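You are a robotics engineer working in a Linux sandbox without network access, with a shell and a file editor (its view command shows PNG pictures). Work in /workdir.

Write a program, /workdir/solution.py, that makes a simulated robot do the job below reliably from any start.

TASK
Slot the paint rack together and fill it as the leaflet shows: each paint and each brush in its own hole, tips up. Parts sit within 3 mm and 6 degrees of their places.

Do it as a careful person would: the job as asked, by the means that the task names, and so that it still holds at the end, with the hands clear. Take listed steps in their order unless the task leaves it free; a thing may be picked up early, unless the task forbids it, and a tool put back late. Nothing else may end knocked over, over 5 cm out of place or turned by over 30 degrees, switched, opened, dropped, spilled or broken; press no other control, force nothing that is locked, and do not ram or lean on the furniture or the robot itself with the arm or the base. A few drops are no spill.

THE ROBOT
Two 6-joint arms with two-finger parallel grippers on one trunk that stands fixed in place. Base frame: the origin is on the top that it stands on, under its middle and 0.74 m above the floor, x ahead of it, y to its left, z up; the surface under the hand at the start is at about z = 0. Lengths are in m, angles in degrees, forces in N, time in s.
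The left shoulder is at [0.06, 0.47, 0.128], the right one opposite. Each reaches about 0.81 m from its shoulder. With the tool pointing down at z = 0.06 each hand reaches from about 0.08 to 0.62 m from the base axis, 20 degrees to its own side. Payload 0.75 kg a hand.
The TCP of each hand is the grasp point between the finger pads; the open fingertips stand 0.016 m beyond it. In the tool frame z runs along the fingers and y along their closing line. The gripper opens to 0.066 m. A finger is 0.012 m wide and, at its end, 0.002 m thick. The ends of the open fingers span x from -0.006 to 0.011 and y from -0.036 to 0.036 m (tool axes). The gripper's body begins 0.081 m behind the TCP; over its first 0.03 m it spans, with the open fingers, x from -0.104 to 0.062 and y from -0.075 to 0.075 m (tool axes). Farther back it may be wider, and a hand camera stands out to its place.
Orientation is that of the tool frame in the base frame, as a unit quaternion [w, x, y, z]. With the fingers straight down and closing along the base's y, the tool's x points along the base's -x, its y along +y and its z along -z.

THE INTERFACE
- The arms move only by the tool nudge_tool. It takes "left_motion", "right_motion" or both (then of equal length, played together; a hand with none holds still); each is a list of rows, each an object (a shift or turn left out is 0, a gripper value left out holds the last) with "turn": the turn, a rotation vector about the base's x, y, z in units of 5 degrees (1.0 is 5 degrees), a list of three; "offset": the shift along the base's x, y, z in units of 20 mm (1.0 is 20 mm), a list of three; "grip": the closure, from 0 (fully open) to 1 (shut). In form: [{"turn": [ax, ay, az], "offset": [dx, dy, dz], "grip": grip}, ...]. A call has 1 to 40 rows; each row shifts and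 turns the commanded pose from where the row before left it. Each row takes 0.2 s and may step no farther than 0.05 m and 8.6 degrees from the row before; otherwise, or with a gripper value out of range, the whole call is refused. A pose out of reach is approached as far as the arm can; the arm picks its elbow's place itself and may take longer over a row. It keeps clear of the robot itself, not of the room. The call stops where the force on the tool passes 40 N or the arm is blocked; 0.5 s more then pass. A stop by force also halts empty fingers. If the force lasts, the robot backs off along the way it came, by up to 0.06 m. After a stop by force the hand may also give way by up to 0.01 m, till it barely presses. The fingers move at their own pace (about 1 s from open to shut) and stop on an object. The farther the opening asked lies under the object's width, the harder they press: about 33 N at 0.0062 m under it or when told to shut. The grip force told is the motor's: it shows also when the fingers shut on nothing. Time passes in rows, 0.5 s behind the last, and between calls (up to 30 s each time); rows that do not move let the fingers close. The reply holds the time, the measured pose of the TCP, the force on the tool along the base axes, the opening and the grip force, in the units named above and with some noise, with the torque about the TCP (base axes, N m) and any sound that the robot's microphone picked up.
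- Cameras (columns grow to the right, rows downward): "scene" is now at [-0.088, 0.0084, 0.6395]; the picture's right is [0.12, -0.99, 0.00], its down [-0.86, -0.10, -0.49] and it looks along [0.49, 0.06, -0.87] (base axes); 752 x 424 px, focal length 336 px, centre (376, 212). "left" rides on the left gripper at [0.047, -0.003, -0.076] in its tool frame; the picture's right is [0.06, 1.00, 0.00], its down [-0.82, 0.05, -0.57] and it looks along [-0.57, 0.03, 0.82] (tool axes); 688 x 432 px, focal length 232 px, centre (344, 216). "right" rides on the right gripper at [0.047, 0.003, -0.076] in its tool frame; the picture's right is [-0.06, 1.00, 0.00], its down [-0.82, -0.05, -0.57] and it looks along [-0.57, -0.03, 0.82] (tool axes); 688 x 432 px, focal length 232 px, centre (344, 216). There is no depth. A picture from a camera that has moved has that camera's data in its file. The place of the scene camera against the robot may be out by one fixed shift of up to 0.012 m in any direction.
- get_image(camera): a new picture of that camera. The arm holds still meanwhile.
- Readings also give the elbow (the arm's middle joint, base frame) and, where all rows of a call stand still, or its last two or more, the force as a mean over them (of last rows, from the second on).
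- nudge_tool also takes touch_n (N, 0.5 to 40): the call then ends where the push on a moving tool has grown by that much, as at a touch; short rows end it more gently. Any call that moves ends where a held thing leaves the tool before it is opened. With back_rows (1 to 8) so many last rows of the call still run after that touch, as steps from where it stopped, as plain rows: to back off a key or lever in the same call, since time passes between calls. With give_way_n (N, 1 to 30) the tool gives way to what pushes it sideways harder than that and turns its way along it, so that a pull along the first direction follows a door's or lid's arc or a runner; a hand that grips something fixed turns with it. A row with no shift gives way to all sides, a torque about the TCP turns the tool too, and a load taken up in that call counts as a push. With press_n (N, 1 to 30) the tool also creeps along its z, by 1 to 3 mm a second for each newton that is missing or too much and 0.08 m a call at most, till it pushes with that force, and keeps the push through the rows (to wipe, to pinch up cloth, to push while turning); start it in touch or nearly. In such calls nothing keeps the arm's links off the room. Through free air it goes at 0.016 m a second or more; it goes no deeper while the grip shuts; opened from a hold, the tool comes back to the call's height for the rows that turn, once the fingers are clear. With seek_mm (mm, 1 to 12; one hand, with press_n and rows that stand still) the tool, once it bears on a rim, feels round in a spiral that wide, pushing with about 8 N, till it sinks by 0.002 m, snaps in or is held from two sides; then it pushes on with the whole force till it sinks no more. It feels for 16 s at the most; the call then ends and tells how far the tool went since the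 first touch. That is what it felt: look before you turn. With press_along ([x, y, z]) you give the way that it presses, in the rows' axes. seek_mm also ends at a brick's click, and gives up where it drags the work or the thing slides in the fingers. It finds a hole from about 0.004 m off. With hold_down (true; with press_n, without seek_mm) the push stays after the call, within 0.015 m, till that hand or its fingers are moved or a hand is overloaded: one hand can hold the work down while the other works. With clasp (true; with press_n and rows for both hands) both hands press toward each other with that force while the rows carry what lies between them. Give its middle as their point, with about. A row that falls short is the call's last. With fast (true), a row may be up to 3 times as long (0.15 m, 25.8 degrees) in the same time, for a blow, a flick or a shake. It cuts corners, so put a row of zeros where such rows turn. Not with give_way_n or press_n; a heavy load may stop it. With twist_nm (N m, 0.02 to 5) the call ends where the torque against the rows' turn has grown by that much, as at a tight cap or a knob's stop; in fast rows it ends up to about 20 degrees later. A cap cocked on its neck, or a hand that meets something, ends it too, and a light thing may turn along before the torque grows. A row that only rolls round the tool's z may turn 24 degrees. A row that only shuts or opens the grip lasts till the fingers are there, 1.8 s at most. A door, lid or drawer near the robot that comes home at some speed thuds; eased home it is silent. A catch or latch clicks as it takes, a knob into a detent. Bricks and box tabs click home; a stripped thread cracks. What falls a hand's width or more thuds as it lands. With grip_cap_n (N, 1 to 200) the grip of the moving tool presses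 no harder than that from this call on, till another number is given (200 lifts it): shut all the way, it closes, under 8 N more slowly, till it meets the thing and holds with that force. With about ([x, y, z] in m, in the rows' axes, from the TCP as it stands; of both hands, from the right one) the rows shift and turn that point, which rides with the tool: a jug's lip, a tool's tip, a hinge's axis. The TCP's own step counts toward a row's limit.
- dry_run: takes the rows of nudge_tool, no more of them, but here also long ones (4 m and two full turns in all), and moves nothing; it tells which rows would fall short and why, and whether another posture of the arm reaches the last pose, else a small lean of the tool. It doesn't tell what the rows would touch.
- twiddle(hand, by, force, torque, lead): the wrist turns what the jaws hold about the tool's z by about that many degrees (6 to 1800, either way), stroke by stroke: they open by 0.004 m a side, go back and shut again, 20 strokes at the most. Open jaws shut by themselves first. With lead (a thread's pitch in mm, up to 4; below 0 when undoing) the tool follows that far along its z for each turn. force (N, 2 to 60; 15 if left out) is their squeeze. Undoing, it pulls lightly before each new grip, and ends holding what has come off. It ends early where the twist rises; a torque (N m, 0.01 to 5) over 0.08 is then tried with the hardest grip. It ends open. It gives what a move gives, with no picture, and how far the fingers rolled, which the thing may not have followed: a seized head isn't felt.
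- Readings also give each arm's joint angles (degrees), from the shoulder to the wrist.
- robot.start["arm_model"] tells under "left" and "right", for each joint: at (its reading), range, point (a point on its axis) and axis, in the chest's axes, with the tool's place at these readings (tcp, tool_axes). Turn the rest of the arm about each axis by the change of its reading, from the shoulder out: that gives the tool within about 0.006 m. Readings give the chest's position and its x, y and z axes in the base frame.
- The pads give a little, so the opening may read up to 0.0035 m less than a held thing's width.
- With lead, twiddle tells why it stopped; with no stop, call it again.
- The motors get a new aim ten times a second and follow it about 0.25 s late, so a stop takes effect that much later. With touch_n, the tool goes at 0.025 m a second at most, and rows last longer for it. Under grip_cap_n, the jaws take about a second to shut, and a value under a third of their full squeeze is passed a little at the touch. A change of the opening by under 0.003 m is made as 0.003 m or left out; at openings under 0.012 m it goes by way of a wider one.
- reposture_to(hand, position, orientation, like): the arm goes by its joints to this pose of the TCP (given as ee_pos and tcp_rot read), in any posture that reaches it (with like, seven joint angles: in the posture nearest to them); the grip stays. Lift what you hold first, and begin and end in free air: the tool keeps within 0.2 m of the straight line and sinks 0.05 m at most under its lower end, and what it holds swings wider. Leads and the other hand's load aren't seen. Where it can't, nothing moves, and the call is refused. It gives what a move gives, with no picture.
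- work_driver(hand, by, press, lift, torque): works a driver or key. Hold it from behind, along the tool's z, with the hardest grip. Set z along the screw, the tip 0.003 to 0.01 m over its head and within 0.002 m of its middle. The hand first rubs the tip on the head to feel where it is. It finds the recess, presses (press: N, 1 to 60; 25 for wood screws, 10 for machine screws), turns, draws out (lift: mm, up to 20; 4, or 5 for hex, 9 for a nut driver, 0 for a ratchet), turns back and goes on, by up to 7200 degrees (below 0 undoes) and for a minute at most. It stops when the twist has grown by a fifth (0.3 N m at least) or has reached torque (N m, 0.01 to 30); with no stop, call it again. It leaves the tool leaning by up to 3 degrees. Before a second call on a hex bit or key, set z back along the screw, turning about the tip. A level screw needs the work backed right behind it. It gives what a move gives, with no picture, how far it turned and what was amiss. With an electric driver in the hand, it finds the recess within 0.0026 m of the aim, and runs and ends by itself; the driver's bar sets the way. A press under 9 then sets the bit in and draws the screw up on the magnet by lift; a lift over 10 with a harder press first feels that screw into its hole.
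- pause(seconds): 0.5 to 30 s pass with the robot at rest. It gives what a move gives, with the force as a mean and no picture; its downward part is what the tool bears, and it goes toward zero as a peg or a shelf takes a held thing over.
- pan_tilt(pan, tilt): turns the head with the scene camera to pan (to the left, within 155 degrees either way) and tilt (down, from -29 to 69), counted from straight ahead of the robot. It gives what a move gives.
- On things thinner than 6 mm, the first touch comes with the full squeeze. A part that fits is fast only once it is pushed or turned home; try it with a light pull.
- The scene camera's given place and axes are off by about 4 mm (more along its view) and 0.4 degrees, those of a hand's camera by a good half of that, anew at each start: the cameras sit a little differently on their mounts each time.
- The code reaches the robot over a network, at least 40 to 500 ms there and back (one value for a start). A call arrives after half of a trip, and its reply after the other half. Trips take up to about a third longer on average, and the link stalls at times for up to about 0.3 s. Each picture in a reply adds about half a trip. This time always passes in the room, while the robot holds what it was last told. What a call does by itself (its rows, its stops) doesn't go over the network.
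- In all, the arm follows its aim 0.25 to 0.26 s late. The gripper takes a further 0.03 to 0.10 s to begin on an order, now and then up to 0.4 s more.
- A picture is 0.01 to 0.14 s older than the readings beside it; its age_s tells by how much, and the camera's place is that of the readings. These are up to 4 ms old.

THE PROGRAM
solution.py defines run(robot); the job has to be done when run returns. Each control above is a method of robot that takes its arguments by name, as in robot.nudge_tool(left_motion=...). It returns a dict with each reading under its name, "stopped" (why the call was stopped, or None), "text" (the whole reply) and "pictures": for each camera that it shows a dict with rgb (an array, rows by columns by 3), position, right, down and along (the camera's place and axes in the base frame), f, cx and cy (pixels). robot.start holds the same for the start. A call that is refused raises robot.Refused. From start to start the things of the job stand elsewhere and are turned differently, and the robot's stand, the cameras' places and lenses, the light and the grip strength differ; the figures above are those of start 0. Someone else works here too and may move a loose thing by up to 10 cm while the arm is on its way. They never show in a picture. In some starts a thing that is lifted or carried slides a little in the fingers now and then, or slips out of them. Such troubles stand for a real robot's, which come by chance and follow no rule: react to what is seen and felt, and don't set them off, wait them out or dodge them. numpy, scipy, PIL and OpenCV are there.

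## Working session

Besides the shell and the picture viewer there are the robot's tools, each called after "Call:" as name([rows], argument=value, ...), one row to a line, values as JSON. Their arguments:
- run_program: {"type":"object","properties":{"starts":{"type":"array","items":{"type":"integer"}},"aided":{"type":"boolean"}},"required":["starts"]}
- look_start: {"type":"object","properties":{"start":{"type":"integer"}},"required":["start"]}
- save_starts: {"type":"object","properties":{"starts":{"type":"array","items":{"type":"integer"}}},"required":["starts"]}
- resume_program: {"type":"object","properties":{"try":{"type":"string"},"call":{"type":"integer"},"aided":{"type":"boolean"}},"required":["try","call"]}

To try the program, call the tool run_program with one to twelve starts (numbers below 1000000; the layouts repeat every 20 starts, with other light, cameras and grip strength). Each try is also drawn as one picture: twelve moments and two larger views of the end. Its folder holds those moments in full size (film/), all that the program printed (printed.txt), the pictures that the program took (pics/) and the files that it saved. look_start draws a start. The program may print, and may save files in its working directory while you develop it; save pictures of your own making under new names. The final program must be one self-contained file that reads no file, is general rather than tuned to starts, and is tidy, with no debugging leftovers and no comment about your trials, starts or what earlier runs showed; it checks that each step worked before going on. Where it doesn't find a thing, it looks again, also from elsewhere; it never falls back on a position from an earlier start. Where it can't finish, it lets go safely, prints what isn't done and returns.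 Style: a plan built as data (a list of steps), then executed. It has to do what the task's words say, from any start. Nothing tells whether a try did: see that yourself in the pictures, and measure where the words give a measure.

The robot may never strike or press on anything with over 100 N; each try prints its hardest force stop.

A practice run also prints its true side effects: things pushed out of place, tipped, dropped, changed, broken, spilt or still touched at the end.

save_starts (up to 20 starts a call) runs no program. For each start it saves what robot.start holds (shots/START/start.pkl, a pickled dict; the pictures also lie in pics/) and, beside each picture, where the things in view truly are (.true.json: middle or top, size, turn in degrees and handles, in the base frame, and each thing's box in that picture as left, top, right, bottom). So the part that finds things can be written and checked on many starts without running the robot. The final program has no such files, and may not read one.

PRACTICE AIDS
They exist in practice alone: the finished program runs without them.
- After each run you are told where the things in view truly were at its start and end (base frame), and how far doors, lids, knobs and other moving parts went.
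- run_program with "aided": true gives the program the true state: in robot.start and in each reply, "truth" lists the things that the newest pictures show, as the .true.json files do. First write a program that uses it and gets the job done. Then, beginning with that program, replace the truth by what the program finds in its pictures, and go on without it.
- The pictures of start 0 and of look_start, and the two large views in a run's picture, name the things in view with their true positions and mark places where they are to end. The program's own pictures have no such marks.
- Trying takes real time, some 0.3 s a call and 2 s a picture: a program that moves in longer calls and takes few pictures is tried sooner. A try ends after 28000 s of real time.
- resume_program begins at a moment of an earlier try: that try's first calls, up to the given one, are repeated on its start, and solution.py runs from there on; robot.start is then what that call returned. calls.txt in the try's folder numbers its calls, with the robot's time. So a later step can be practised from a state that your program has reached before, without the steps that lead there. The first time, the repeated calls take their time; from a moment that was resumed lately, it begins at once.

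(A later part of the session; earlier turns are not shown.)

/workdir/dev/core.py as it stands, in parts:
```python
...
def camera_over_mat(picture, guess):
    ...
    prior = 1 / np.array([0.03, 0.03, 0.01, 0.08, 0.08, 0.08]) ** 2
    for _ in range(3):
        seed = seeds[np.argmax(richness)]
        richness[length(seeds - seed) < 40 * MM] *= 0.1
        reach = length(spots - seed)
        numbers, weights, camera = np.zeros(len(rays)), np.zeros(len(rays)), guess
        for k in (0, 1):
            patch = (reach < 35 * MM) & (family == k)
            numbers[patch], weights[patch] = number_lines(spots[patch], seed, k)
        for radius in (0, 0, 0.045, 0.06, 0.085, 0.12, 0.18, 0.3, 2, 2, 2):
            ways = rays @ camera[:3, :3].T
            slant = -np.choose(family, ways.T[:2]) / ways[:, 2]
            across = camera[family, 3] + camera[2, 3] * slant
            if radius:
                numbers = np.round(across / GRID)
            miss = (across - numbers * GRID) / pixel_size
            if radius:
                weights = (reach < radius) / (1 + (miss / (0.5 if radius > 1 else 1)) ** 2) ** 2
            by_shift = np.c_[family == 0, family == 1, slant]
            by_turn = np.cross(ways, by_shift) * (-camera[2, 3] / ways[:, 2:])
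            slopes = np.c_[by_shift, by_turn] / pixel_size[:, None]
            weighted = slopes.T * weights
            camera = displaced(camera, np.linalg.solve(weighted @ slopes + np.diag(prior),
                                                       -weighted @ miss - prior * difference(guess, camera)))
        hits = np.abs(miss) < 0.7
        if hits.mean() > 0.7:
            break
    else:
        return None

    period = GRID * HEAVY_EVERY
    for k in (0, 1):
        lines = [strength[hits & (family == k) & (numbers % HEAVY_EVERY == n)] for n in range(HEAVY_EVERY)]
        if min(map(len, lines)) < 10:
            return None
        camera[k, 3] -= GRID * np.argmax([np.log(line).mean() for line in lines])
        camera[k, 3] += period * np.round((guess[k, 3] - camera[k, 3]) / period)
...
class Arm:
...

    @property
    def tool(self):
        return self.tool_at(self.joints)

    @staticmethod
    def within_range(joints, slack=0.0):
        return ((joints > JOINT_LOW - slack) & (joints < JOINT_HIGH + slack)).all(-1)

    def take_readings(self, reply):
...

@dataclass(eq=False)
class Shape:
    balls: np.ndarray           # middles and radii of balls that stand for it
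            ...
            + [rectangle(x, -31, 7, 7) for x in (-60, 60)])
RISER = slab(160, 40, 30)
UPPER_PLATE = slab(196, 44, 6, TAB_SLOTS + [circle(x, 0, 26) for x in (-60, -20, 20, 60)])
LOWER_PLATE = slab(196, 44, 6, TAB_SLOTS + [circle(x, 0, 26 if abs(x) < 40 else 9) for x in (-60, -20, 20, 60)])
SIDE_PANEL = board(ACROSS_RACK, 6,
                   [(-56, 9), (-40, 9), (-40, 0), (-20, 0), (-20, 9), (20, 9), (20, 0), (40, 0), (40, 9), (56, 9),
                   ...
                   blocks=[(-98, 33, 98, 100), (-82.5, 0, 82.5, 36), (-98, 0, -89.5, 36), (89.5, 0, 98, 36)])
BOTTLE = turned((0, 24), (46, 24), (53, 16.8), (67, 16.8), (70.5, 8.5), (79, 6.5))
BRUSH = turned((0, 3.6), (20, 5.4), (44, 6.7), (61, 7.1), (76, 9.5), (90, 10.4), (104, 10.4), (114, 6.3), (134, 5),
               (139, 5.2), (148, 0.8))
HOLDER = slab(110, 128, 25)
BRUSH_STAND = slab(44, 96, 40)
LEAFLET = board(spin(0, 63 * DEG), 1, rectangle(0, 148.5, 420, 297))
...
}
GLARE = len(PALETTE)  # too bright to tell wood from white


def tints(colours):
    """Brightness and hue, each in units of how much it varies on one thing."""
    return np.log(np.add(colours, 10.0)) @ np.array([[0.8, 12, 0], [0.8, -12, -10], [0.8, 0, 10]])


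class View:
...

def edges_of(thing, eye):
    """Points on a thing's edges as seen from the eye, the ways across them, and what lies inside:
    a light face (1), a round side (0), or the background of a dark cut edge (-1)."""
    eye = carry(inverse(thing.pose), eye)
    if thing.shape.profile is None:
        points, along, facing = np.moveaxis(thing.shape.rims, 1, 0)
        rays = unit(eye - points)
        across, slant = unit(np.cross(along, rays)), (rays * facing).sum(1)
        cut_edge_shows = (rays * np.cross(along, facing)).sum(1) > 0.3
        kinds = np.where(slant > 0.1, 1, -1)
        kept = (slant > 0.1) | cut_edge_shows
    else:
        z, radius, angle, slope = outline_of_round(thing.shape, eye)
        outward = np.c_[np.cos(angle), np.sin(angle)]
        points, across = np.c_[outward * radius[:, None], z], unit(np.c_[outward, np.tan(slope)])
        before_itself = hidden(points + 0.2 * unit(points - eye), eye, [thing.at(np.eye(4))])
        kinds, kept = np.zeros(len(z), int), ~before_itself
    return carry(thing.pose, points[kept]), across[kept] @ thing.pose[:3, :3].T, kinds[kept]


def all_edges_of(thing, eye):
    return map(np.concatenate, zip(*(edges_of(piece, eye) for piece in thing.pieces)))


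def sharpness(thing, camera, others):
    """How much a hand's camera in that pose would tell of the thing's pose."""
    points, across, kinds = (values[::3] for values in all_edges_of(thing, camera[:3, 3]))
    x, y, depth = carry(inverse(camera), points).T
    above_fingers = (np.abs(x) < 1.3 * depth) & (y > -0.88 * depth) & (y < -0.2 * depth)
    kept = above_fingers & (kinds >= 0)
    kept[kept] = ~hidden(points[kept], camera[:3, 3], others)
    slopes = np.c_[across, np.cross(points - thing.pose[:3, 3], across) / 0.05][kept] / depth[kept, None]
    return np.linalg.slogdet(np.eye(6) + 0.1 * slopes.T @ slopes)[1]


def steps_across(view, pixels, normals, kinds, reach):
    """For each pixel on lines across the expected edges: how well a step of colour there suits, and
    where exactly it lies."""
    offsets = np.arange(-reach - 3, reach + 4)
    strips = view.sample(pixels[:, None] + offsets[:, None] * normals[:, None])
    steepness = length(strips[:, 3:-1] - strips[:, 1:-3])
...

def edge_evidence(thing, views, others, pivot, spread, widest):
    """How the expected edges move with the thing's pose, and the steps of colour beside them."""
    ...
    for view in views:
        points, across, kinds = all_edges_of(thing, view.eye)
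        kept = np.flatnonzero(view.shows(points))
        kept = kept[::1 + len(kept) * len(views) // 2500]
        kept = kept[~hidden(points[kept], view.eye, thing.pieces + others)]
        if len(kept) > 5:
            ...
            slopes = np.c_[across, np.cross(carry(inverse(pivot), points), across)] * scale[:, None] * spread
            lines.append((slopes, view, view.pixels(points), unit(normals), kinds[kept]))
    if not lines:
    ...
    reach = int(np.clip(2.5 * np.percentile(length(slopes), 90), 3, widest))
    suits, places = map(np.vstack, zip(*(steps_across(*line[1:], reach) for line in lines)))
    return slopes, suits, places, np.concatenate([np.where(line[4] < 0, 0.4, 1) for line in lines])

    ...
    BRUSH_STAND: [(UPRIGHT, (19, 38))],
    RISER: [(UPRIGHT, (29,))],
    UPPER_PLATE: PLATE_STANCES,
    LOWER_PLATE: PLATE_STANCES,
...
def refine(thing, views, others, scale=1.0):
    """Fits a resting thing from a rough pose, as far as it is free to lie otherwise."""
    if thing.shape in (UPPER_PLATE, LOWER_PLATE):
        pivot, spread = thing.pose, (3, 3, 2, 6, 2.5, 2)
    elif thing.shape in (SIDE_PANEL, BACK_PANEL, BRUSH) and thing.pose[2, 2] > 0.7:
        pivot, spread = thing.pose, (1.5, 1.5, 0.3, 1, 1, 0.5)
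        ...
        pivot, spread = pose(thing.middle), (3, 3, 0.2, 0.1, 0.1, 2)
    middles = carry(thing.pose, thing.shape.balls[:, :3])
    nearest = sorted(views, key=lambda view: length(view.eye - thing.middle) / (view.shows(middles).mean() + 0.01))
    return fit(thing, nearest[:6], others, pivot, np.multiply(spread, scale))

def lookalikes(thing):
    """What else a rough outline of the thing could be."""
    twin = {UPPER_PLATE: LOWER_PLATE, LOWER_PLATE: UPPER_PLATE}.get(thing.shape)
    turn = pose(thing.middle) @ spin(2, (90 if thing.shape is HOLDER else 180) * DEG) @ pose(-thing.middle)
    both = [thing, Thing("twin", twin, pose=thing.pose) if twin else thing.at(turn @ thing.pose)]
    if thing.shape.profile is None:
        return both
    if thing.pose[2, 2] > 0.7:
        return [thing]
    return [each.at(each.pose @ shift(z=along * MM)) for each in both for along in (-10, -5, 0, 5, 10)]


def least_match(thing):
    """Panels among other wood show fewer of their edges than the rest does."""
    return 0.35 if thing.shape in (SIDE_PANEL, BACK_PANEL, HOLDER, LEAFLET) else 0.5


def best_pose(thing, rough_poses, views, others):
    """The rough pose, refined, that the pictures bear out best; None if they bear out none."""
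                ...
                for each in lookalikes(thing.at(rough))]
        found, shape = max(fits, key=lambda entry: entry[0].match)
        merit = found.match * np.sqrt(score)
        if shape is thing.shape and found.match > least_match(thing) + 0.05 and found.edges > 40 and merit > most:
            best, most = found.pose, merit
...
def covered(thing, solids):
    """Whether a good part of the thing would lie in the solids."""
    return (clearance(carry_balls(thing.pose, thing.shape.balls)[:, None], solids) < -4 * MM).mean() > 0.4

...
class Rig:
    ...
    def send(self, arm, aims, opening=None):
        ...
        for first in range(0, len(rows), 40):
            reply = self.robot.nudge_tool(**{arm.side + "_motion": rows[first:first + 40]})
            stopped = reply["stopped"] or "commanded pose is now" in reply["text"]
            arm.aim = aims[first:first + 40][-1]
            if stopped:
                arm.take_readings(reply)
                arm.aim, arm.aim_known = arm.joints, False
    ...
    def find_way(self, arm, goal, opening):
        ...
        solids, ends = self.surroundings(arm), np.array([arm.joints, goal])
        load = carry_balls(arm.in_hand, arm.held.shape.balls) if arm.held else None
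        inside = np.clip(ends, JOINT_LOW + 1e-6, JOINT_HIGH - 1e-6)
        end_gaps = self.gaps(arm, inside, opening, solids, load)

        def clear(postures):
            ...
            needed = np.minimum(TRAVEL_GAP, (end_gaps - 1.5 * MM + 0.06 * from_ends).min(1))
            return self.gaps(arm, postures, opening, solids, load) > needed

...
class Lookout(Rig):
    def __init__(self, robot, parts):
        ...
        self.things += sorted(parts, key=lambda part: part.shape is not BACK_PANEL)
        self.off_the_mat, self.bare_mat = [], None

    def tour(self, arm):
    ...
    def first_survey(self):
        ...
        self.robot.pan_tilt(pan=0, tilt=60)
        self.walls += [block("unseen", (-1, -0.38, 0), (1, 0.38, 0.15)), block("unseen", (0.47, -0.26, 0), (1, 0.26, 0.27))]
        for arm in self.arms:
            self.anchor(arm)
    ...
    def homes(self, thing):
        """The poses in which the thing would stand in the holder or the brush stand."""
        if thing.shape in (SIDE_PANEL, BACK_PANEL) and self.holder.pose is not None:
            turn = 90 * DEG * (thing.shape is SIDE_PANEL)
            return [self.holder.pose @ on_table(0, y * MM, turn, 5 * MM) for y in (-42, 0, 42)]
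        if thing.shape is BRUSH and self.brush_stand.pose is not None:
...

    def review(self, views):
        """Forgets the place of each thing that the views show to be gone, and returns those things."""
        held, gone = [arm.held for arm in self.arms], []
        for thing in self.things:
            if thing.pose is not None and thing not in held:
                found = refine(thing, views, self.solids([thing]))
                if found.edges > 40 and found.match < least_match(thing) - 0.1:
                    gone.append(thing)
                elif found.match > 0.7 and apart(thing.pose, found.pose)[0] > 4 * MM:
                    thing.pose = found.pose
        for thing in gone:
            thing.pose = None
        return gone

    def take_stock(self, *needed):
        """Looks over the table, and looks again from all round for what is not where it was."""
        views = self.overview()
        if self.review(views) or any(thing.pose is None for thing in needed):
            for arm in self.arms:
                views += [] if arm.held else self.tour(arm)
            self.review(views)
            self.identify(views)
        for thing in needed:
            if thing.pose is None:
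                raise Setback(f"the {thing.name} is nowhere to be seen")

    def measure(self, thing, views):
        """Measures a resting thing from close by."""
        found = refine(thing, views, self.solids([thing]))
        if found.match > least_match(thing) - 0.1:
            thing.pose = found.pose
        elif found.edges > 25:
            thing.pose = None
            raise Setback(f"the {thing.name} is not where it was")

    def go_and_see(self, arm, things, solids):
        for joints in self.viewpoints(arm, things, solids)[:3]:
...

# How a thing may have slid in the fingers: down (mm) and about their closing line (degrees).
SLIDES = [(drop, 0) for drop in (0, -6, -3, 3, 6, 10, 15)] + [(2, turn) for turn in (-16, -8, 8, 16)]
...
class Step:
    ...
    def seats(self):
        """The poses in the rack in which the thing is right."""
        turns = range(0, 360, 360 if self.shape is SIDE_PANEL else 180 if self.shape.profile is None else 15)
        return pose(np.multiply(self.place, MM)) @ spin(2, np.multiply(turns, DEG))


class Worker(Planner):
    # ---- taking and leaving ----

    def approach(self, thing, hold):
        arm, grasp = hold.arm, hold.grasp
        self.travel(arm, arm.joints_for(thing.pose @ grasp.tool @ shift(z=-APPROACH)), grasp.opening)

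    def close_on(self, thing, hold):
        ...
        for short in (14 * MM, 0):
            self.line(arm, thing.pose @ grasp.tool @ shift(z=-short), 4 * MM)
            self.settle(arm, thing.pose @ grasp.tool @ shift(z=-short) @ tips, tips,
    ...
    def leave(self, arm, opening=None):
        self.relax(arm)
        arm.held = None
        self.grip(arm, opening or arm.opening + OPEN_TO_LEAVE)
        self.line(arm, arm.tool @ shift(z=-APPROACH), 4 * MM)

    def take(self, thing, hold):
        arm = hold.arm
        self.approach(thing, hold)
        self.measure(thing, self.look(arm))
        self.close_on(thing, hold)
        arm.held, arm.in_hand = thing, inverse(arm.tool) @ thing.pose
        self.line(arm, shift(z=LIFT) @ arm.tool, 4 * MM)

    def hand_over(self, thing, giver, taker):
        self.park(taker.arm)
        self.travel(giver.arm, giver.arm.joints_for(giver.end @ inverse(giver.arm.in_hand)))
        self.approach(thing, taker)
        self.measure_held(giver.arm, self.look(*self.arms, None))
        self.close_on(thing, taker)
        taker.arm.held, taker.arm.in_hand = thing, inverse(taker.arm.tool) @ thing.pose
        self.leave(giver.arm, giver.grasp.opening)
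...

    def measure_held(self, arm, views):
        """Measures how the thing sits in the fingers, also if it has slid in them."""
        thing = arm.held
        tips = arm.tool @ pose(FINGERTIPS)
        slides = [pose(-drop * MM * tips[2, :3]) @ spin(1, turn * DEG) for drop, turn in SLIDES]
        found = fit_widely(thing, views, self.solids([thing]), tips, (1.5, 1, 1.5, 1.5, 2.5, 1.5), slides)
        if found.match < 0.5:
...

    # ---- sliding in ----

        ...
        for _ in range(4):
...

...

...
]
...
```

```bash
cd /workdir && cp -r src /tmp/src_019 && python3 - <<'E'
from sub import sub
sub('50',
(("def edges_of(thing, eye):","def edge_evidence"),'''def edges_of(thing, eye):
    """Points on a thing's edges as seen from the eye, the ways out across them, and their kinds."""
    eye = carry(inverse(thing.pose), eye)
    if thing.shape.profile is None:
        points, along, facing = np.moveaxis(thing.shape.rims, 1, 0)
        rays = unit(eye - points)
        face_shows, cut_shows = (rays * facing).sum(1) > 0.1, (rays * np.cross(along, facing)).sum(1) > 0.25
        across = unit(np.cross(along, rays)) * np.where(face_shows, 1, -1)[:, None]
        kinds = np.select([face_shows & (facing @ thing.pose[2, :3] > 0.7), face_shows & cut_shows], [TOP, FOLD], OUTLINE)
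        kept = face_shows | cut_shows
    else:
        z, radius, angle, slope = outline_of_round(thing.shape, eye)
        outward = np.c_[np.cos(angle), np.sin(angle)]
        points, across = np.c_[outward * radius[:, None], z], unit(np.c_[outward, np.tan(slope)])
        before_itself = hidden(points + 0.2 * unit(points - eye), eye, [thing.at(np.eye(4))])
        kinds, kept = np.full(len(z), ROUND), ~before_itself
    return carry(thing.pose, points[kept]), across[kept] @ thing.pose[:3, :3].T, kinds[kept]


def all_edges_of(thing, eye):
    """The same for a thing with all that sits in it, and with weights; panels have play in their slots."""
    edges = []
    for piece in thing.pieces:
        points, across, kinds = edges_of(piece, eye)
        trust = 0.4 if piece is not thing and piece.shape in PANELS + (BRUSH,) else 1
        edges.append((points, across, kinds, trust * EDGE_WEIGHTS[kinds]))
    return map(np.concatenate, zip(*edges))


def sharpness(thing, camera, others):
    """How much a hand's camera in that pose would tell of the thing's pose."""
    points, across, _, weights = (values[::3] for values in all_edges_of(thing, camera[:3, 3]))
    x, y, depth = carry(inverse(camera), points).T
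    kept = (np.abs(x) < 1.3 * depth) & (y > -0.88 * depth) & (y < -0.2 * depth)
    kept[kept] = ~hidden(points[kept], camera[:3, 3], others)
    slopes = (np.c_[across, np.cross(points - thing.pose[:3, 3], across) / 0.05] * (weights / depth)[:, None])[kept]
    return np.linalg.slogdet(np.eye(6) + 0.1 * slopes.T @ slopes)[1]


def steps_across(view, pixels, normals, kinds, reach):
    """For each pixel on lines across the expected edges: how well a step of colour there suits, and
    where exactly it lies."""
    offsets = np.arange(-reach - 3, reach + 4)
    strips = view.sample(pixels[:, None] + offsets[:, None] * normals[:, None])
    steepness = length(strips[:, 3:-1] - strips[:, 1:-3])
    before, here, after = steepness[:, :-2], steepness[:, 1:-1], steepness[:, 2:]
    places = offsets[3:-3] + (after - before) / np.maximum(4 * here - 2 * before - 2 * after, 1e-3)
    inner, outer = (strips[:, :-6] + strips[:, 1:-5]) / 2, (strips[:, 5:-1] + strips[:, 6:]) / 2
    step, kinds = inner - outer, kinds[:, None]
    contrast = np.minimum(length(step), 1.5 * here) / ((inner + outer) @ BRIGHTNESS + 60)
    wood_inside, wood_outside = (side[..., 0] > 0.88 * side[..., 2] - 3 for side in (inner, outer))
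    top = wood_inside * np.where(step @ WOODINESS > 0, 1, 0.5 * (inner @ BRIGHTNESS > 0.5 * (outer @ BRIGHTNESS)))
    round_side = inner[..., 2] < 1.22 * inner[..., :2].max(-1) + 8
    suits = np.choose(kinds, [top, round_side, wood_inside * (1 - 0.4 * wood_outside), wood_inside & wood_outside])
    return (here >= before) * (here > after) * suits * np.clip(contrast / FULL_CONTRAST[kinds] - 0.3, 0, 1), places


'''),
("        points, across, kinds = all_edges_of(thing, view.eye)\n","        points, across, kinds, weights = all_edges_of(thing, view.eye)\n"),
("lines.append((slopes, view,","lines.append((slopes, weights[kept], view,"),
("steps_across(*line[1:], reach)","steps_across(*line[2:], reach)"),
("np.concatenate([np.where(line[4] < 0, 0.4, 1) for line in lines])","np.concatenate([line[1] for line in lines])"),
("GLARE = len(PALETTE)  # too bright to tell wood from white\n","""GLARE = len(PALETTE)  # too bright to tell wood from white

# Kinds of edge: of a lit top face, of a round side, of other wood against what lies behind it, and
# between a board's face and its cut edge.
TOP, ROUND, OUTLINE, FOLD = range(4)
EDGE_WEIGHTS = np.array([1, 1, 0.7, 0.3])
FULL_CONTRAST = np.array([0.14, 0.14, 0.09, 0.06])
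"""))
sub('30',("BOTTLE = turned","PANELS, PLATES = (SIDE_PANEL, BACK_PANEL), (UPPER_PLATE, LOWER_PLATE)\nBOTTLE = turned"))
sub('vt',("[(0,255,255),(0,0,255),(0,255,0)][kk]","[(0,0,255),(0,255,255),(0,255,0),(255,0,255)][kk]"))
E
python3 build.py x_full; export OMP_NUM_THREADS=1; python3 -W ignore dev/bench.py 019
```

```text
1823 lines
back panel  . fit   15 true 0.71 0.76 0.84 false 0.12 0.40 scatter 0.5 1.0 err 0.4 1.8 worst 23 [77, 76, 75]
back panel  fitw    15 true 0.80 0.82 0.86 false 0.28 0.48 scatter 1.1 3.5 err 0.9 1.4 worst 21 [56, 57]
back panel  near     5 true 0.68 0.70 0.78 false 0.22 0.45 scatter 2.8 3.1 err 0.8 1.3 worst 23 [78]
base0       . fit   11 true 0.76 0.80 0.88 false 0.46 0.51 scatter 0.1 0.1 err 0.4 0.9 worst 21 [30, 28, 29]
base0       near    60 true 0.75 0.82 0.90 false 0.24 0.59 scatter 0.0 0.1 err 0.4 1.2 worst 24 [37, 36]
base1       . fit    9 true 0.81 0.82 0.87 false 0.29 0.52 scatter 0.1 0.1 err 0.3 0.5 worst 20 [70, 68, 69]
base1       near    43 true 0.61 0.69 0.82 false 0.21 0.55 scatter 0.2 0.3 err 0.2 0.9 worst 24 [130, 131]
base2       . fit    9 true 0.75 0.77 0.81 false 0.49 0.57 scatter 0.1 0.2 err 0.3 0.5 worst 20 [152, 150, 151]
base2       near    54 true 0.58 0.65 0.75 false 0.18 0.47 scatter 0.1 0.5 err 0.5 1.2 worst 24 [166, 167]
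brush stand . fit   30 true 0.94 0.95 0.96 false 0.14 0.42 scatter 0.1 0.1 err 0.7 0.7 worst 24 [30, 29, 28]
holder      . fit   33 true 0.92 0.92 0.94 false 0.22 0.52 scatter 0.0 0.0 err 0.7 1.0 worst 23 [149, 151, 150]
leaflet     . fit   33 true 0.93 0.94 0.98 false 0.39 0.78 scatter 0.3 0.4 err nan nan worst 21 [60, 58, 59]
plate       . fit   34 true 0.84 0.86 0.91 false 0.28 0.52 scatter 0.3 0.8 err 0.4 0.9 worst 28 [20, 19, 18]
plate       fitw    21 true 0.87 0.88 0.92 false 0.17 0.25 scatter 0.0 0.0 err 0.6 1.1 worst 21 [64, 65]
plate       near    11 true 0.97 0.98 0.98 false 0.14 0.16 scatter 0.0 0.0 err 0.5 0.7 worst 20 [71]
riser       . fit    1 true 0.00 0.00 0.00 false 0.00 0.00 scatter 3.4 3.4 err 57.0 57.0 worst 23 [24, 23, 22]
riser       fitw    15 true 0.76 0.76 0.80 false 0.17 0.60 scatter 0.1 0.1 err 0.7 1.2 worst 24 [26, 27]
riser       near     7 true 0.96 0.96 0.96 false 0.01 0.72 scatter 0.0 0.0 err 0.3 0.9 worst 24 [21]
side        . fit   18 true 0.65 0.65 0.72 false 0.24 0.31 scatter 1.2 1.4 err 0.5 0.9 worst 28 [20, 18, 19]
side        fitw    30 true 0.70 0.74 0.82 false 0.13 0.26 scatter 1.3 2.3 err 0.6 1.0 worst 21 [44, 45]
side        near    10 true 0.72 0.76 0.80 false 0.25 0.46 scatter 1.6 1.6 err 0.5 0.8 worst 21 [31]
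```

```bash
cd /workdir && python3 - <<'E'
import pickle
R=pickle.load(open('v/bench.pkl','rb'))
print([(x[0][0],x[5][0][-2:],x[5][1],round(float(x[3]),1)) for x in R if x[0][1]=='fitw' and x[3]>.6])
E
export OMP_NUM_THREADS=1; python3 -W ignore dev/bench.py 019 round | grep -e paint -e 'brush  '
```

```text
[('side', '20', [32, 33], 1.0), ('side', '20', [44, 45], 0.7), ('side', '20', [46, 47], 0.6), ('back panel', '20', [56, 57], 1.1), ('back panel', '21', [56, 57], 1.1), ('side', '23', [53, 54], 0.7), ('back panel', '23', [73, 74], 0.9), ('side', '24', [32, 33], 2.3), ('side', '24', [34, 35], 1.0), ('side', '24', [36, 37], 1.1), ('side', '24', [46, 47], 1.2), ('back panel', '24', [56, 57], 3.5), ('side', '30', [32, 33, 34], 0.9), ('side', '30', [48, 49, 50], 1.9), ('side', '30', [54, 55, 56], 2.1)]
brush       . fit   62 true 0.56 0.70 0.76 false 0.24 0.37 scatter 1.1 2.6 err 0.7 1.5 worst 20 [80, 79, 78]
brush       fitw    18 true 0.73 0.74 0.83 false 0.28 0.42 scatter 2.7 3.7 err 1.0 2.4 worst 23 [185, 186]
brush       near     6 true 0.67 0.69 0.75 false 0.22 0.25 scatter 1.0 1.1 err 0.6 1.0 worst 20 [153]
paint       . fit  142 true 0.69 0.74 0.85 false 0.22 0.37 scatter 0.9 6.7 err 0.5 3.7 worst 28 [26, 24, 25]
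paint       fitw    55 true 0.65 0.71 0.76 false 0.26 0.36 scatter 1.0 3.4 err 0.6 1.5 worst 23 [117, 118]
paint       near    18 true 0.63 0.71 0.79 false 0.23 0.33 scatter 0.0 0.1 err 0.4 0.9 worst 23 [112]
```

```bash
cd /workdir && python3 - <<'E'
from sub import sub
sub('50',
("""    return Fit(change @ thing.pose, there @ weights / (weights.sum() + 5), weights.sum())
""","""    return Fit(change @ thing.pose, share_found(there, unit(slopes[:, :3]), weights), weights.sum())
"""),
("""@dataclass
class Fit:""",'''def share_found(there, ways, weights):
    """The share of the edges that are there. The direction in which it is least counts extra, since a
    board that has been shifted along its length still shows its long edges."""
    overall = there @ weights / (weights.sum() + 5)
    found, expected = ((ways.T * each) @ ways for each in (there * weights, weights))
    least = np.linalg.eigvals(np.linalg.solve(expected + 5 * np.eye(3), found + 5 * overall * np.eye(3))).real.min()
    return (overall + least) / 2


@dataclass
class Fit:'''))
E
python3 build.py x_full; export OMP_NUM_THREADS=1; python3 -W ignore dev/bench.py 019 round | cut -c1-60
```

```text
1832 lines
back panel  . fit   15 true 0.70 0.75 0.82 false 0.10 0.26 s
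back panel  fitw    15 true 0.76 0.79 0.86 false 0.19 0.32 s
back panel  near     5 true 0.68 0.70 0.78 false 0.21 0.50 s
base0       . fit   11 true 0.74 0.78 0.87 false 0.12 0.26 s
base0       near    60 true 0.69 0.76 0.87 false 0.22 0.39 s
base1       . fit    9 true 0.79 0.80 0.85 false 0.17 0.35 s
base1       near    43 true 0.59 0.64 0.77 false 0.14 0.40 s
base2       . fit    9 true 0.74 0.75 0.80 false 0.23 0.42 s
base2       near    54 true 0.55 0.62 0.72 false 0.16 0.38 s
brush       . fit   62 true 0.53 0.63 0.75 false 0.22 0.35 s
brush       fitw    18 true 0.68 0.71 0.79 false 0.24 0.37 s
brush       near     6 true 0.66 0.66 0.75 false 0.22 0.25 s
brush stand . fit   30 true 0.93 0.94 0.96 false 0.22 0.42 s
holder      . fit   33 true 0.89 0.90 0.92 false 0.23 0.55 s
leaflet     . fit   33 true 0.82 0.86 0.96 false 0.30 0.73 s
paint       . fit  142 true 0.67 0.72 0.84 false 0.19 0.33 s
paint       fitw    55 true 0.60 0.66 0.73 false 0.21 0.30 s
paint       near    18 true 0.60 0.71 0.78 false 0.19 0.31 s
plate       . fit   34 true 0.82 0.84 0.88 false 0.15 0.39 s
plate       fitw    21 true 0.83 0.85 0.91 false 0.12 0.18 s
plate       near    11 true 0.97 0.99 0.99 false 0.09 0.14 s
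riser       . fit    1 true 0.00 0.00 0.00 false 0.00 0.00 s
riser       fitw    15 true 0.63 0.64 0.76 false 0.11 0.17 s
riser       near     7 true 0.96 0.96 0.96 false 0.33 0.43 s
side        . fit   18 true 0.58 0.61 0.70 false 0.20 0.37 s
side        fitw    30 true 0.65 0.72 0.78 false 0.10 0.17 s
side        near    10 true 0.72 0.76 0.80 false 0.26 0.66 s
```

```bash
cd /workdir && python3 - <<'E'
from sub import sub
sub('30',
("RISER = slab(160, 40, 30)\n","""RISER = slab(160, 40, 30)
SOCKETS = slab(160, 40, 30, [rectangle(x, 0, 7, 7) for x in (-50, 50)]).rims[len(RISER.rims):]
RISER.rims = np.vstack([RISER.rims, SOCKETS[SOCKETS[:, 2, 2] < 0]])
"""),
("""@dataclass(eq=False)
class Thing:""",'''def same_looking_turns(shape):
    return spin(2, np.arange(0, 360, 360 if shape is SIDE_PANEL else 180 if shape.profile is None else 15) * DEG)


@dataclass(eq=False)
class Thing:'''),
("""    @property
    def middle(self):
        return carry(self.pose, self.shape.balls[:, :3].mean(0))
""","""    @property
    def balls(self):
        return carry_balls(self.pose, self.shape.balls)

    @property
    def middle(self):
        return self.balls[:, :3].mean(0)
"""))
sub('50',
("""        kept = kept[::1 + len(kept) * len(views) // 2500]
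""","""        stride = 1 + len(kept) * len(views) // 2500
        kept = kept[::stride]
"""),
("lines.append((slopes, weights[kept], view,","lines.append((slopes, stride * weights[kept], view,"),
("FULL_CONTRAST = np.array([0.14, 0.14, 0.09, 0.06])\n","""FULL_CONTRAST = np.array([0.14, 0.14, 0.09, 0.06])

GOOD_MATCH = 0.57   # the share of its edges by which a thing is found
LEAST_MATCH = 0.47  # and by which it is still there
"""))
sub('60',
("    RISER: [(UPRIGHT, (29,))],\n","""    RISER: [(UPRIGHT, (29,)), (shift(z=20 * MM) @ spin(0, 90 * DEG), (39,))],
"""),
("thing.shape in (UPPER_PLATE, LOWER_PLATE):","thing.shape in PLATES:"),
("thing.shape in (SIDE_PANEL, BACK_PANEL, BRUSH) and","thing.shape in (*PANELS, BRUSH) and"),
("    middles = carry(thing.pose, thing.shape.balls[:, :3])\n","    middles = thing.balls[:, :3]\n"),
(("def lookalikes","def best_pose"),'''def lookalikes(thing):
    """What else a rough outline of the thing could be."""
    def turned_about(axis, angle):
        return thing.at(pose(thing.middle, turn_matrix(axis * angle * DEG)) @ pose(-thing.middle) @ thing.pose)

    if thing.shape in PLATES:
        return [Thing(thing.name, shape, pose=thing.pose) for shape in PLATES]
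    if thing.shape is RISER:
        return [thing, turned_about(thing.pose[:3, 0], 180)]
    if thing.shape.profile is None:
        return [thing, turned_about(Z, 90 if thing.shape is HOLDER else 180)]
    if thing.pose[2, 2] > 0.7:
        return [thing]
    return [each.at(each.pose @ shift(z=along * MM))
            for each in (thing, turned_about(Z, 180)) for along in (-10, -5, 0, 5, 10)]


'''),
("key=lambda entry: entry[0].match)","key=lambda entry: entry[0].edges * (entry[0].match - 0.5))"),
("found.match > least_match(thing) + 0.05","found.match > GOOD_MATCH"),
("(clearance(carry_balls(thing.pose, thing.shape.balls)[:, None], solids)","(clearance(thing.balls[:, None], solids)"),
)
sub('50',("PANELS + (BRUSH,)","(*PANELS, BRUSH)"))
sub('70',
("""            reply = self.robot.nudge_tool(**{arm.side + "_motion": rows[first:first + 40]})
""","""            try:
                reply = self.robot.nudge_tool(**{arm.side + "_motion": rows[first:first + 40]})
            except self.robot.Refused as refusal:
                raise Setback(f"the {arm.side} arm refused to move: {refusal}") from None
"""),
("""        load = carry_balls(arm.in_hand, arm.held.shape.balls) if arm.held else None
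        inside""","""        inside"""),
("self.gaps(arm, inside, opening, solids, load)","self.gaps(arm, inside, opening, solids, arm.load)"),
("self.gaps(arm, postures, opening, solids, load) > needed","self.gaps(arm, postures, opening, solids, arm.load) > needed"),
)
sub('20',("""    @staticmethod
    def within_range""","""    @property
    def load(self):
        return carry_balls(self.in_hand, self.held.shape.balls) if self.held else None

    @staticmethod
    def within_range"""))
sub('75',
("        self.off_the_mat, self.bare_mat = [], None\n","        self.off_the_mat, self.bare_mat, self.strayed = [], None, []\n"),
("thing.shape in (SIDE_PANEL, BACK_PANEL) and","thing.shape in PANELS and"),
(("    def review(self, views):","    def go_and_see"),'''    def review(self, views):
        """Forgets the place of each thing that has turned out to be gone, and returns those things."""
        gone, self.strayed = self.strayed, []
        for thing in self.things:
            if thing.pose is not None and not self.holding(thing):
                found = refine(thing, views, self.solids([thing]))
                if found.edges > 40 and found.match < LEAST_MATCH - 0.05:
                    gone.append(thing)
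                elif found.match > 0.7 and apart(thing.pose, found.pose)[0] > 4 * MM:
                    thing.pose = found.pose
        for thing in gone:
            thing.pose = None
        return gone

    def take_stock(self, *needed):
        """Looks over the table, and looks again from all round for what is not where it was."""
        views = self.overview()
        if self.review(views) or any(thing.pose is None for thing in needed):
            for arm in self.arms:
                views += [] if arm.held else self.tour(arm)
            self.review(views)
            self.identify(views)
        for thing in needed:
            if thing.pose is None:
                raise Setback(f"the {thing.name} is nowhere to be seen")

    def measure(self, thing, views):
        """Measures a resting thing from close by."""
        found = refine(thing, views, self.solids([thing]))
        if found.match > LEAST_MATCH:
            thing.pose = found.pose
        elif found.edges > 25:
            self.strayed.append(thing)
            raise Setback(f"the {thing.name} is not where it was")

'''))
sub('90',
(("# How a thing may have slid","@dataclass"),'''LAST_LOOK = 24 * MM

# How a thing may have slid in the fingers: down and sideways (mm), and about their closing line (degrees).
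SMALL_SLIDES = [(drop, 0, 0) for drop in (0, -6, -3, 3, 6, 10, 15)] + [(2, 0, turn) for turn in (-16, -8, 8, 16)]
LARGE_SLIDES = (list(itertools.product((0, 7), (0,), range(-96, 97, 8)))
                + list(itertools.product((-12, 0, 7, 14, 21), (-21, -14, -7, 0, 7, 14, 21), (0,))))


'''),
("""        turns = range(0, 360, 360 if self.shape is SIDE_PANEL else 180 if self.shape.profile is None else 15)
        return pose(np.multiply(self.place, MM)) @ spin(2, np.multiply(turns, DEG))
""","""        return pose(np.multiply(self.place, MM)) @ same_looking_turns(self.shape)
"""),
("""class Worker(Planner):
""","""class Worker(Planner):
    def __init__(self, robot, parts):
        super().__init__(robot, parts)
        self.taken_from = {}

"""),
("            self.line(arm, thing.pose @ grasp.tool @ shift(z=-short), 4 * MM)","            self.line(arm, thing.pose @ grasp.tool @ shift(z=-short), 3 * MM)"),
("""        self.relax(arm)
        arm.held = None
""","""        arm.held = None
        self.relax(arm)
"""),
(("    def take(self, thing, hold):","    def hand_over"),'''    def take(self, thing, hold):
        arm = hold.arm
        self.approach(thing, hold)
        self.measure(thing, self.look(arm))
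        self.line(arm, thing.pose @ hold.grasp.tool @ shift(z=-LAST_LOOK), 4 * MM)
        self.measure(thing, self.look(arm))
        self.close_on(thing, hold)
        arm.held, arm.in_hand, self.taken_from[thing] = thing, inverse(arm.tool) @ thing.pose, thing.pose
        for part in self.trunk:
            if clearance(thing.balls, [part]) < 8 * MM and not self.homes(thing):
                self.line(arm, pose(unit((thing.middle - part.pose[:3, 3]) * (1, 1, 0)) * 6 * MM) @ arm.tool, 3 * MM)
        self.line(arm, shift(z=LIFT) @ arm.tool, 4 * MM)
        self.measure_held(arm, self.look(arm, None))

'''),
(("    def measure_held(self, arm, views):","    # ---- sliding in"),'''    def measure_held(self, arm, views):
        """Measures how the thing sits in the fingers, also if it has slid in them."""
        thing, tips = arm.held, arm.tool @ pose(FINGERTIPS)
        down = -tips[2, :3]
        for slides in (SMALL_SLIDES, SMALL_SLIDES + LARGE_SLIDES):
            found = fit_widely(thing, views, self.solids([thing]), tips, (1.5, 1, 1.5, 1.5, 2.5, 1.5),
                               [pose((drop * down + aside * np.cross(down, Y)) * MM) @ spin(1, turn * DEG)
                                for drop, aside, turn in slides])
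            if found.match > GOOD_MATCH:
                break
        if found.match < LEAST_MATCH:
            raise Setback("it can't be made out in the fingers")
        angle = apart(thing.pose, found.pose)[1]
        thing.pose, arm.in_hand = found.pose, inverse(arm.tool) @ found.pose
        if angle > 10 * DEG:
            raise Setback("it has turned in the fingers")

'''),
(("        for _ in range(4):\n            self.line(arm, over_seat((step","    def carry_out"),'''        for _ in range(3):
            self.line(arm, over_seat((step.entries[0] + 10) * MM), 4 * MM)
            measure_both()
            if self.lower(arm, self.base.pose @ place, step.entries):
                measure_both()
                if seated(thing, self.base.pose @ place):
                    thing.pose = self.base.pose @ place
                    return self.leave(arm)
            self.line(arm, shift(z=max(over_seat(step.rise)[2, 3] - arm.tool[2, 3], 0)) @ arm.tool, 4 * MM)
        raise Setback("it would not slide in")

    def seen_seated(self, thing, place, views):
        """Measures the rack with the thing in its place, then the thing by itself."""
        rack = Thing("rack", BASE, pose=self.base.pose, riders=(*self.base.riders, thing.at(place)))
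        found = refine(rack, views, self.solids([self.base, thing]))
        if found.match > LEAST_MATCH:
            self.base.pose = found.pose
        thing.pose = self.base.pose @ place
        found = fit_widely(thing, views, self.solids([thing]), pose(thing.middle), (1, 1, 1, 1.5, 1.5, 0.7),
                           [shift(z=z * MM) for z in (0, 4, 9)])
        thing.pose = found.pose
        return found.match > LEAST_MATCH and seated(thing, self.base.pose @ place)

    def check_seated(self, arm, thing):
        place = inverse(self.base.pose) @ thing.pose
        if not self.seen_seated(thing, place, self.look(*self.arms)):
            self.go_and_see(arm, [thing, self.base], self.surroundings(arm, [thing, self.base]))
            if not self.seen_seated(thing, place, self.look(*self.arms, None)):
                raise Setback("it does not sit in its place")
        self.things.remove(thing)
        self.base.riders += (thing.at(place),)

    # ---- a whole step, and what to do when it fails ----

'''),
("        self.check_seated(thing)\n","        self.check_seated(last.arm, thing)\n"),
(("    def recover(self):",None),'''    def free_places(self, thing):
        """Poses on the bare mat, clear of everything else."""
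        room = cv2.distanceTransform(self.bare_mat.astype(np.uint8), cv2.DIST_L2, 3)[::15, ::15] * CELL
        places = np.array([on_table(MAP_X[15 * i], MAP_Y[15 * j], heading * DEG) for heading in range(0, 360, 45)
                           for i, j in np.argwhere(room > thing.shape.bounds[1][:2].max())]).reshape(-1, 4, 4)
        return places[clearance(carry_balls(places, thing.shape.balls), self.solids([thing]) + self.trunk) > 20 * MM]

    def put_down(self, thing):
        """Puts a held thing back where it was taken from, or else on the bare mat."""
        was = self.taken_from[thing]
        still_free = not covered(thing.at(was), self.solids([thing]))
        holds = (still_free and self.route(thing, was @ same_looking_turns(thing.shape), LIFT)
                 or self.route(thing, self.free_places(thing), LIFT))
        if not holds:
            raise Setback("there is no place to put it down")
        last = self.get_hold(thing, holds)
        self.travel(last.arm, last.arm.joints_for(shift(z=LIFT) @ last.end @ inverse(last.arm.in_hand)))
        self.lower(last.arm, last.end, (40, 20))
        self.leave(last.arm)

    def empty_hands(self):
        for arm in self.arms:
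            if arm.held:
                self.put_down(arm.held)
        for arm in self.arms:
            self.park(arm)

    def recover(self):
        """Brings both hands up into free air after a setback."""
        self.take_readings(self.robot.pause(seconds=1))
        for arm in sorted(self.arms, key=lambda arm: arm.held is not None):
            if self.gaps(arm, arm.joints, arm.opening, self.surroundings(arm), arm.load) < 8 * MM:
                if arm.held:
                    self.line(arm, shift(z=LIFT) @ arm.tool, 4 * MM)
                else:
                    self.leave(arm)
            higher = arm.joints_for(straight(arm.tool, shift(z=max(0.22 - arm.tool[2, 3], 0)) @ arm.tool, 8 * MM))
            free = self.gaps(arm, higher, arm.opening, self.surroundings(arm)) > 8 * MM
            if free[0]:
                self.follow(arm, higher[np.logical_and.accumulate(free)])
            if not arm.aim_known:
                self.anchor(arm)

    def attempt(self, name, action, *arguments):
        """Tells whether the action went through; if not, the hands are freed for the next one."""
        try:
            action(*arguments)
            return True
        except Setback as setback:
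            print(f"{name}: {setback}")
        for _ in range(3):
            with suppress(Setback):
                self.recover()
                break
        return False


'''),
("""class Worker(Planner):
""",'''def seated(thing, seat):
    """Whether the thing is in its seat, give or take the play of its slots or holes."""
    miss = np.abs(thing.middle - thing.at(seat).middle)
    return miss[2] < 3.5 * MM and length(miss[:2]) < 5 * MM and apart(thing.pose, seat)[1] < 7 * DEG


class Worker(Planner):
'''))
sub('75',
("""        self.walls += [block("unseen", (-1, -0.38, 0), (1, 0.38, 0.15)), block("unseen", (0.47, -0.26, 0), (1, 0.26, 0.27))]
""",""),
("""        self.off_the_mat, self.bare_mat, self.strayed = [], None, []
""","""        self.walls += [block("not yet seen", (-1, -0.38, 0), (1, 0.38, 0.15)),
                       block("not yet seen", (0.47, -0.26, 0), (1, 0.26, 0.27))]
        self.off_the_mat, self.bare_mat, self.strayed = [], None, []
"""),
("    def go_and_see",'''    def check_rack(self):
        """A last look, with the hands clear, at all that has been put into the rack."""
        views = self.overview()
        self.measure(self.base, views)
        solids = self.solids()
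        for piece in solids:
            if piece.name in [rider.name for rider in self.base.riders]:
                found = refine(piece, views, [solid for solid in solids if solid is not piece], 0.5)
                if found.edges > 25 and found.match < LEAST_MATCH - 0.1:
                    print(f"Not done: the {piece.name} can't be seen in its place any more.")

    def go_and_see'''))
sub('95',(("ATTEMPTS = 3",None),'''ATTEMPTS = 7
FRESH_GRASP_AFTER = 4


def execute(worker, plan):
    """Carries out the steps in the leaflet's order and returns those that it could not do."""
    failures = dict.fromkeys(plan, 0)
    while failures and max(failures.values()) < ATTEMPTS:
        in_hand = [step for step in failures if any(step.takes(arm.held) for arm in worker.arms)]
        step = min(in_hand or failures, key=lambda step: (step.picture, failures[step]))
        if worker.attempt(step.name, worker.carry_out, step):
            del failures[step]
        else:
            failures[step] += 1
            if failures[step] == FRESH_GRASP_AFTER:
                worker.attempt(step.name, worker.empty_hands)
    return list(failures)


def run(robot):
    worker = Worker(robot, [Thing(step.name, step.shape, step.colour) for step in PLAN])
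    surveyed = any(worker.attempt("looking round", worker.first_survey) for _ in range(ATTEMPTS))
    left = execute(worker, PLAN) if surveyed else PLAN
    any(worker.attempt("clearing the hands", worker.empty_hands) for _ in range(ATTEMPTS))
    if left:
        print("Not done:", ", ".join(step.name for step in left))
    else:
        worker.attempt("last look", worker.check_rack)
'''))
sub('x_full',("    def carry_out(s,p):","""    def check_rack(s):
        s.quiet=1; _Worker.check_rack(s)
    def carry_out(s,p):"""))
E
python3 build.py x_full; export OMP_NUM_THREADS=1; time python3 dev/findtest.py 019 018 | cut -c1-330
```

```text
1948 lines
019_start20 23 leaflet 0.93; base 1.00 ERR8; holder 0.95; stand 0.97; back 0.94; riser 0.99; side 0.80; side 0.75; lower 0.97; upper 0.95; black 0.84; grey 0.82; white 0.77; yellow 0.85; brown 0.87; green 0.78; orange 0.75; teal 0.80
019_start21 33 leaflet 0.96; base 1.00; holder NONE; stand 0.97; back NONE; riser 0.99; side NONE; side NONE; lower 0.90; upper 0.95; black 0.82; grey 0.67; white 0.87; yellow 0.82; brown 0.88; green 0.85; orange 0.82; teal 0.82
019_start23 27 leaflet 0.92; base 1.00; holder NONE; stand 0.94; back NONE; riser 0.98; side NONE; side NONE; lower 0.96; upper 0.93; black 0.88; grey 0.83; white 0.91; yellow 0.87; brown 0.90; green 0.86; orange 0.75; teal 0.79
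019_start24 27 leaflet 0.86; base 0.99; holder NONE; stand 0.97; back NONE; riser 0.99; side NONE; side NONE; lower 0.96; upper 1.00 ERR168; black 0.73; grey 0.74; white 0.79; yellow 0.83; brown 0.85; green 0.81; orange 0.81; teal 0.75
019_start28 17 leaflet 0.96; base 0.99; holder 0.93; stand 0.99; back 0.86; riser 0.97; side 0.73; side 0.69; lower 0.93; upper 0.94; black 0.82; grey 0.86; white 0.87; yellow 0.84; brown 0.86; green 0.77; orange 0.88; teal 0.80
019_start30 21 leaflet 0.75; base 1.00; holder NONE; stand 0.98; back 0.50 ERR389; riser 0.99; side NONE; side NONE; lower 0.97; upper 0.97; black 0.88; grey 0.77; white 0.86; yellow 0.82; brown 0.88; green 0.87; orange 0.79; teal 0.84
018_start22 17 leaflet 0.95; base 0.99; holder 0.96; stand 0.99; back 0.86; riser 0.99; side 0.68; side 0.66; lower 0.98; upper 0.99; black 0.84; grey 0.88; white 0.83; yellow 0.83; brown 0.79; green 0.85; orange 0.85; teal 0.86
018_start27 18 leaflet 0.93; base 1.00; holder 0.96; stand 0.95; back 0.85; riser 0.99; side 0.83; side 0.81; lower 0.97; upper 0.91; black 0.83; grey 0.75; white 0.84; yellow 0.90; brown 0.88; green 0.83; orange 0.79; teal 0.83
018_start28 19 leaflet 0.96; base 0.99; holder 0.96; stand 0.99; back 0.86; riser 0.97; side 0.69; side 0.64; lower 0.93; upper 0.96; black 0.87; grey 0.84; white 0.87; yellow 0.81; brown 0.87; green 0.73; orange 0.88; teal 0.86
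real	3m27.600s
user	3m24.214s
sys	0m0.647s
```

```bash
cd /workdir && python3 - <<'E'
from sub import sub
sub('30',("HOLDER = slab(110, 128, 25)\n","""HOLDER, HOLDER_SLOTS = slab(110, 128, 25), (-42, 0, 42)
FULL_HOLDER = Shape(HOLDER.balls, rims=HOLDER.rims, boxes=np.vstack(
    [HOLDER.boxes, np.array([[(-62, y - 6, 25), (62, y + 6, 90)] for y in HOLDER_SLOTS]) * MM]))
"""))
sub('75',("for y in (-42, 0, 42)]","for y in HOLDER_SLOTS]"))
sub('60',("""    if thing.shape.profile is None:
        return [thing, turned_about(Z, 90 if thing.shape is HOLDER else 180)]
""","""    if thing.shape is HOLDER:
        return [Thing(thing.name, FULL_HOLDER, pose=turned_about(Z, angle).pose) for angle in (0, 90)]
    if thing.shape.profile is None:
        return [thing, turned_about(Z, 180)]
"""),("if shape is thing.shape and","if shape.rims is thing.shape.rims and"))
E
python3 build.py x_full; python3 - <<'E'
from dev.findtest import *
a=glob.glob('runs/019_start24')[0]
L,T=pickle.load(open(sorted(glob.glob(f'{a}/survey*.pkl'),key=lambda x:(len(x),x))[0],'rb')); print([(t['name'],t['centre'],t['tilt']) for t in T if 'plate' in t['name']])
V=[load(l) for l in files(L,a)]; s=lookout(); s.find_bounds(V); s.identify(V)
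for t in s.things[:10]: print(t.name,None if t.pose is None else (show(t.pose),refine(t,V,s.solids([t])).match))
E
```

```text
1952 lines
[('upper hole plate', [0.405, -0.089, 0.003], 0), ('lower hole plate', [0.282, -0.387, 0.014], 6)]
leaflet (array([495.4,  -6.7,   2.1,  -0.1,  -0.4, -90.4]), 0.9107877315268822)
base (array([291.4, -20.6,   0.4,   0.3,  -0. , -90. ]), 0.9928263677057461)
holder (array([377.3, 220.2,  -0.1,  -0.1,   0.1,  78.7]), 0.9706590483243982)
brush stand (array([ 494.3, -287.9,    0.2,   -0.1,   -0.1,   -2.9]), 0.9701491769407562)
back panel (array([ 418.6,  211.8,    4.7,    0.1,   -0.1, -101.3]), 0.8634981999601523)
riser (array([ 160.1, -218.9,    0.1,   -0.2,    0.1,   21. ]), 0.9889387133581354)
right side panel (array([336.5, 228.1,   4.8,   0.3,   0.5, 169.1]), 0.7850981696741965)
left side panel (array([377.7, 220.1,   4.8,   0.1,   0.6, 169. ]), 0.7305880385872044)
lower plate (array([ 278.1, -382.5,   10.8,   -1.6,    5.9,  164.9]), 0.9623890774588238)
upper plate (array([249.4, -24.7,   5.4,   0.2,   0.1,  90. ]), 0.996068578814125)
```

```bash
cd /workdir && python3 - <<'E'
from sub import sub
sub('60',("""        if shape.rims is thing.shape.rims and found.match > GOOD_MATCH and found.edges > 40 and merit > most:
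""","""        if (shape.rims is thing.shape.rims and found.match > GOOD_MATCH and found.edges > 40 and merit > most
                and not covered(thing.at(found.pose), others)):
"""))
E
python3 build.py x_full; export OMP_NUM_THREADS=1; (python3 dev/findtest.py 019_start2[0134] & python3 dev/findtest.py 019_start28 019_start30 018_start2[27]; wait) | cut -c1-330 | sed 's/ 0\./ ./g'
```

```text
1953 lines
019_start28 17 leaflet .96; base .99; holder .93; stand .99; back .86; riser .97; side .68; side .70; lower .93; upper .94; black .82; grey .86; white .87; yellow .84; brown .86; green .77; orange .88; teal .80
019_start30 14 leaflet .90; base 1.00; holder .96; stand .98; back .91; riser .99; side .80; side .78; lower .97; upper .97; black .88; grey .77; white .87; yellow .82; brown .88; green .87; orange .79; teal .84
018_start22 13 leaflet .95; base .99; holder .96; stand .99; back .86; riser .99; side .66; side .66; lower .98; upper .99; black .84; grey .88; white .83; yellow .83; brown .79; green .85; orange .85; teal .86
018_start27 13 leaflet .93; base 1.00; holder .96; stand .95; back .85; riser .99; side .82; side .81; lower .97; upper .91; black .83; grey .75; white .84; yellow .90; brown .88; green .83; orange .79; teal .83
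019_start20 19 leaflet .93; base 1.00 ERR8; holder .95; stand .97; back .94; riser .99; side .80; side .76; lower .97; upper .95; black .84; grey .82; white .77; yellow .85; brown .87; green .78; orange .75; teal .80
019_start21 18 leaflet .96; base 1.00; holder .95; stand .97; back .88; riser .99; side .77; side .76; lower .90; upper .95; black .82; grey .67; white .87; yellow .82; brown .88; green .85; orange .82; teal .82
019_start23 13 leaflet .94; base 1.00; holder .93; stand .94; back .86; riser .98; side .76; side .72; lower .96; upper .93; black .88; grey .83; white .91; yellow .87; brown .90; green .86; orange .75; teal .79
019_start24 16 leaflet .91; base .99; holder .97; stand .97; back .86; riser .99; side .79; side .73; lower .96; upper .96; black .82; grey .74; white .79; yellow .83; brown .85; green .81; orange .81; teal .75
```

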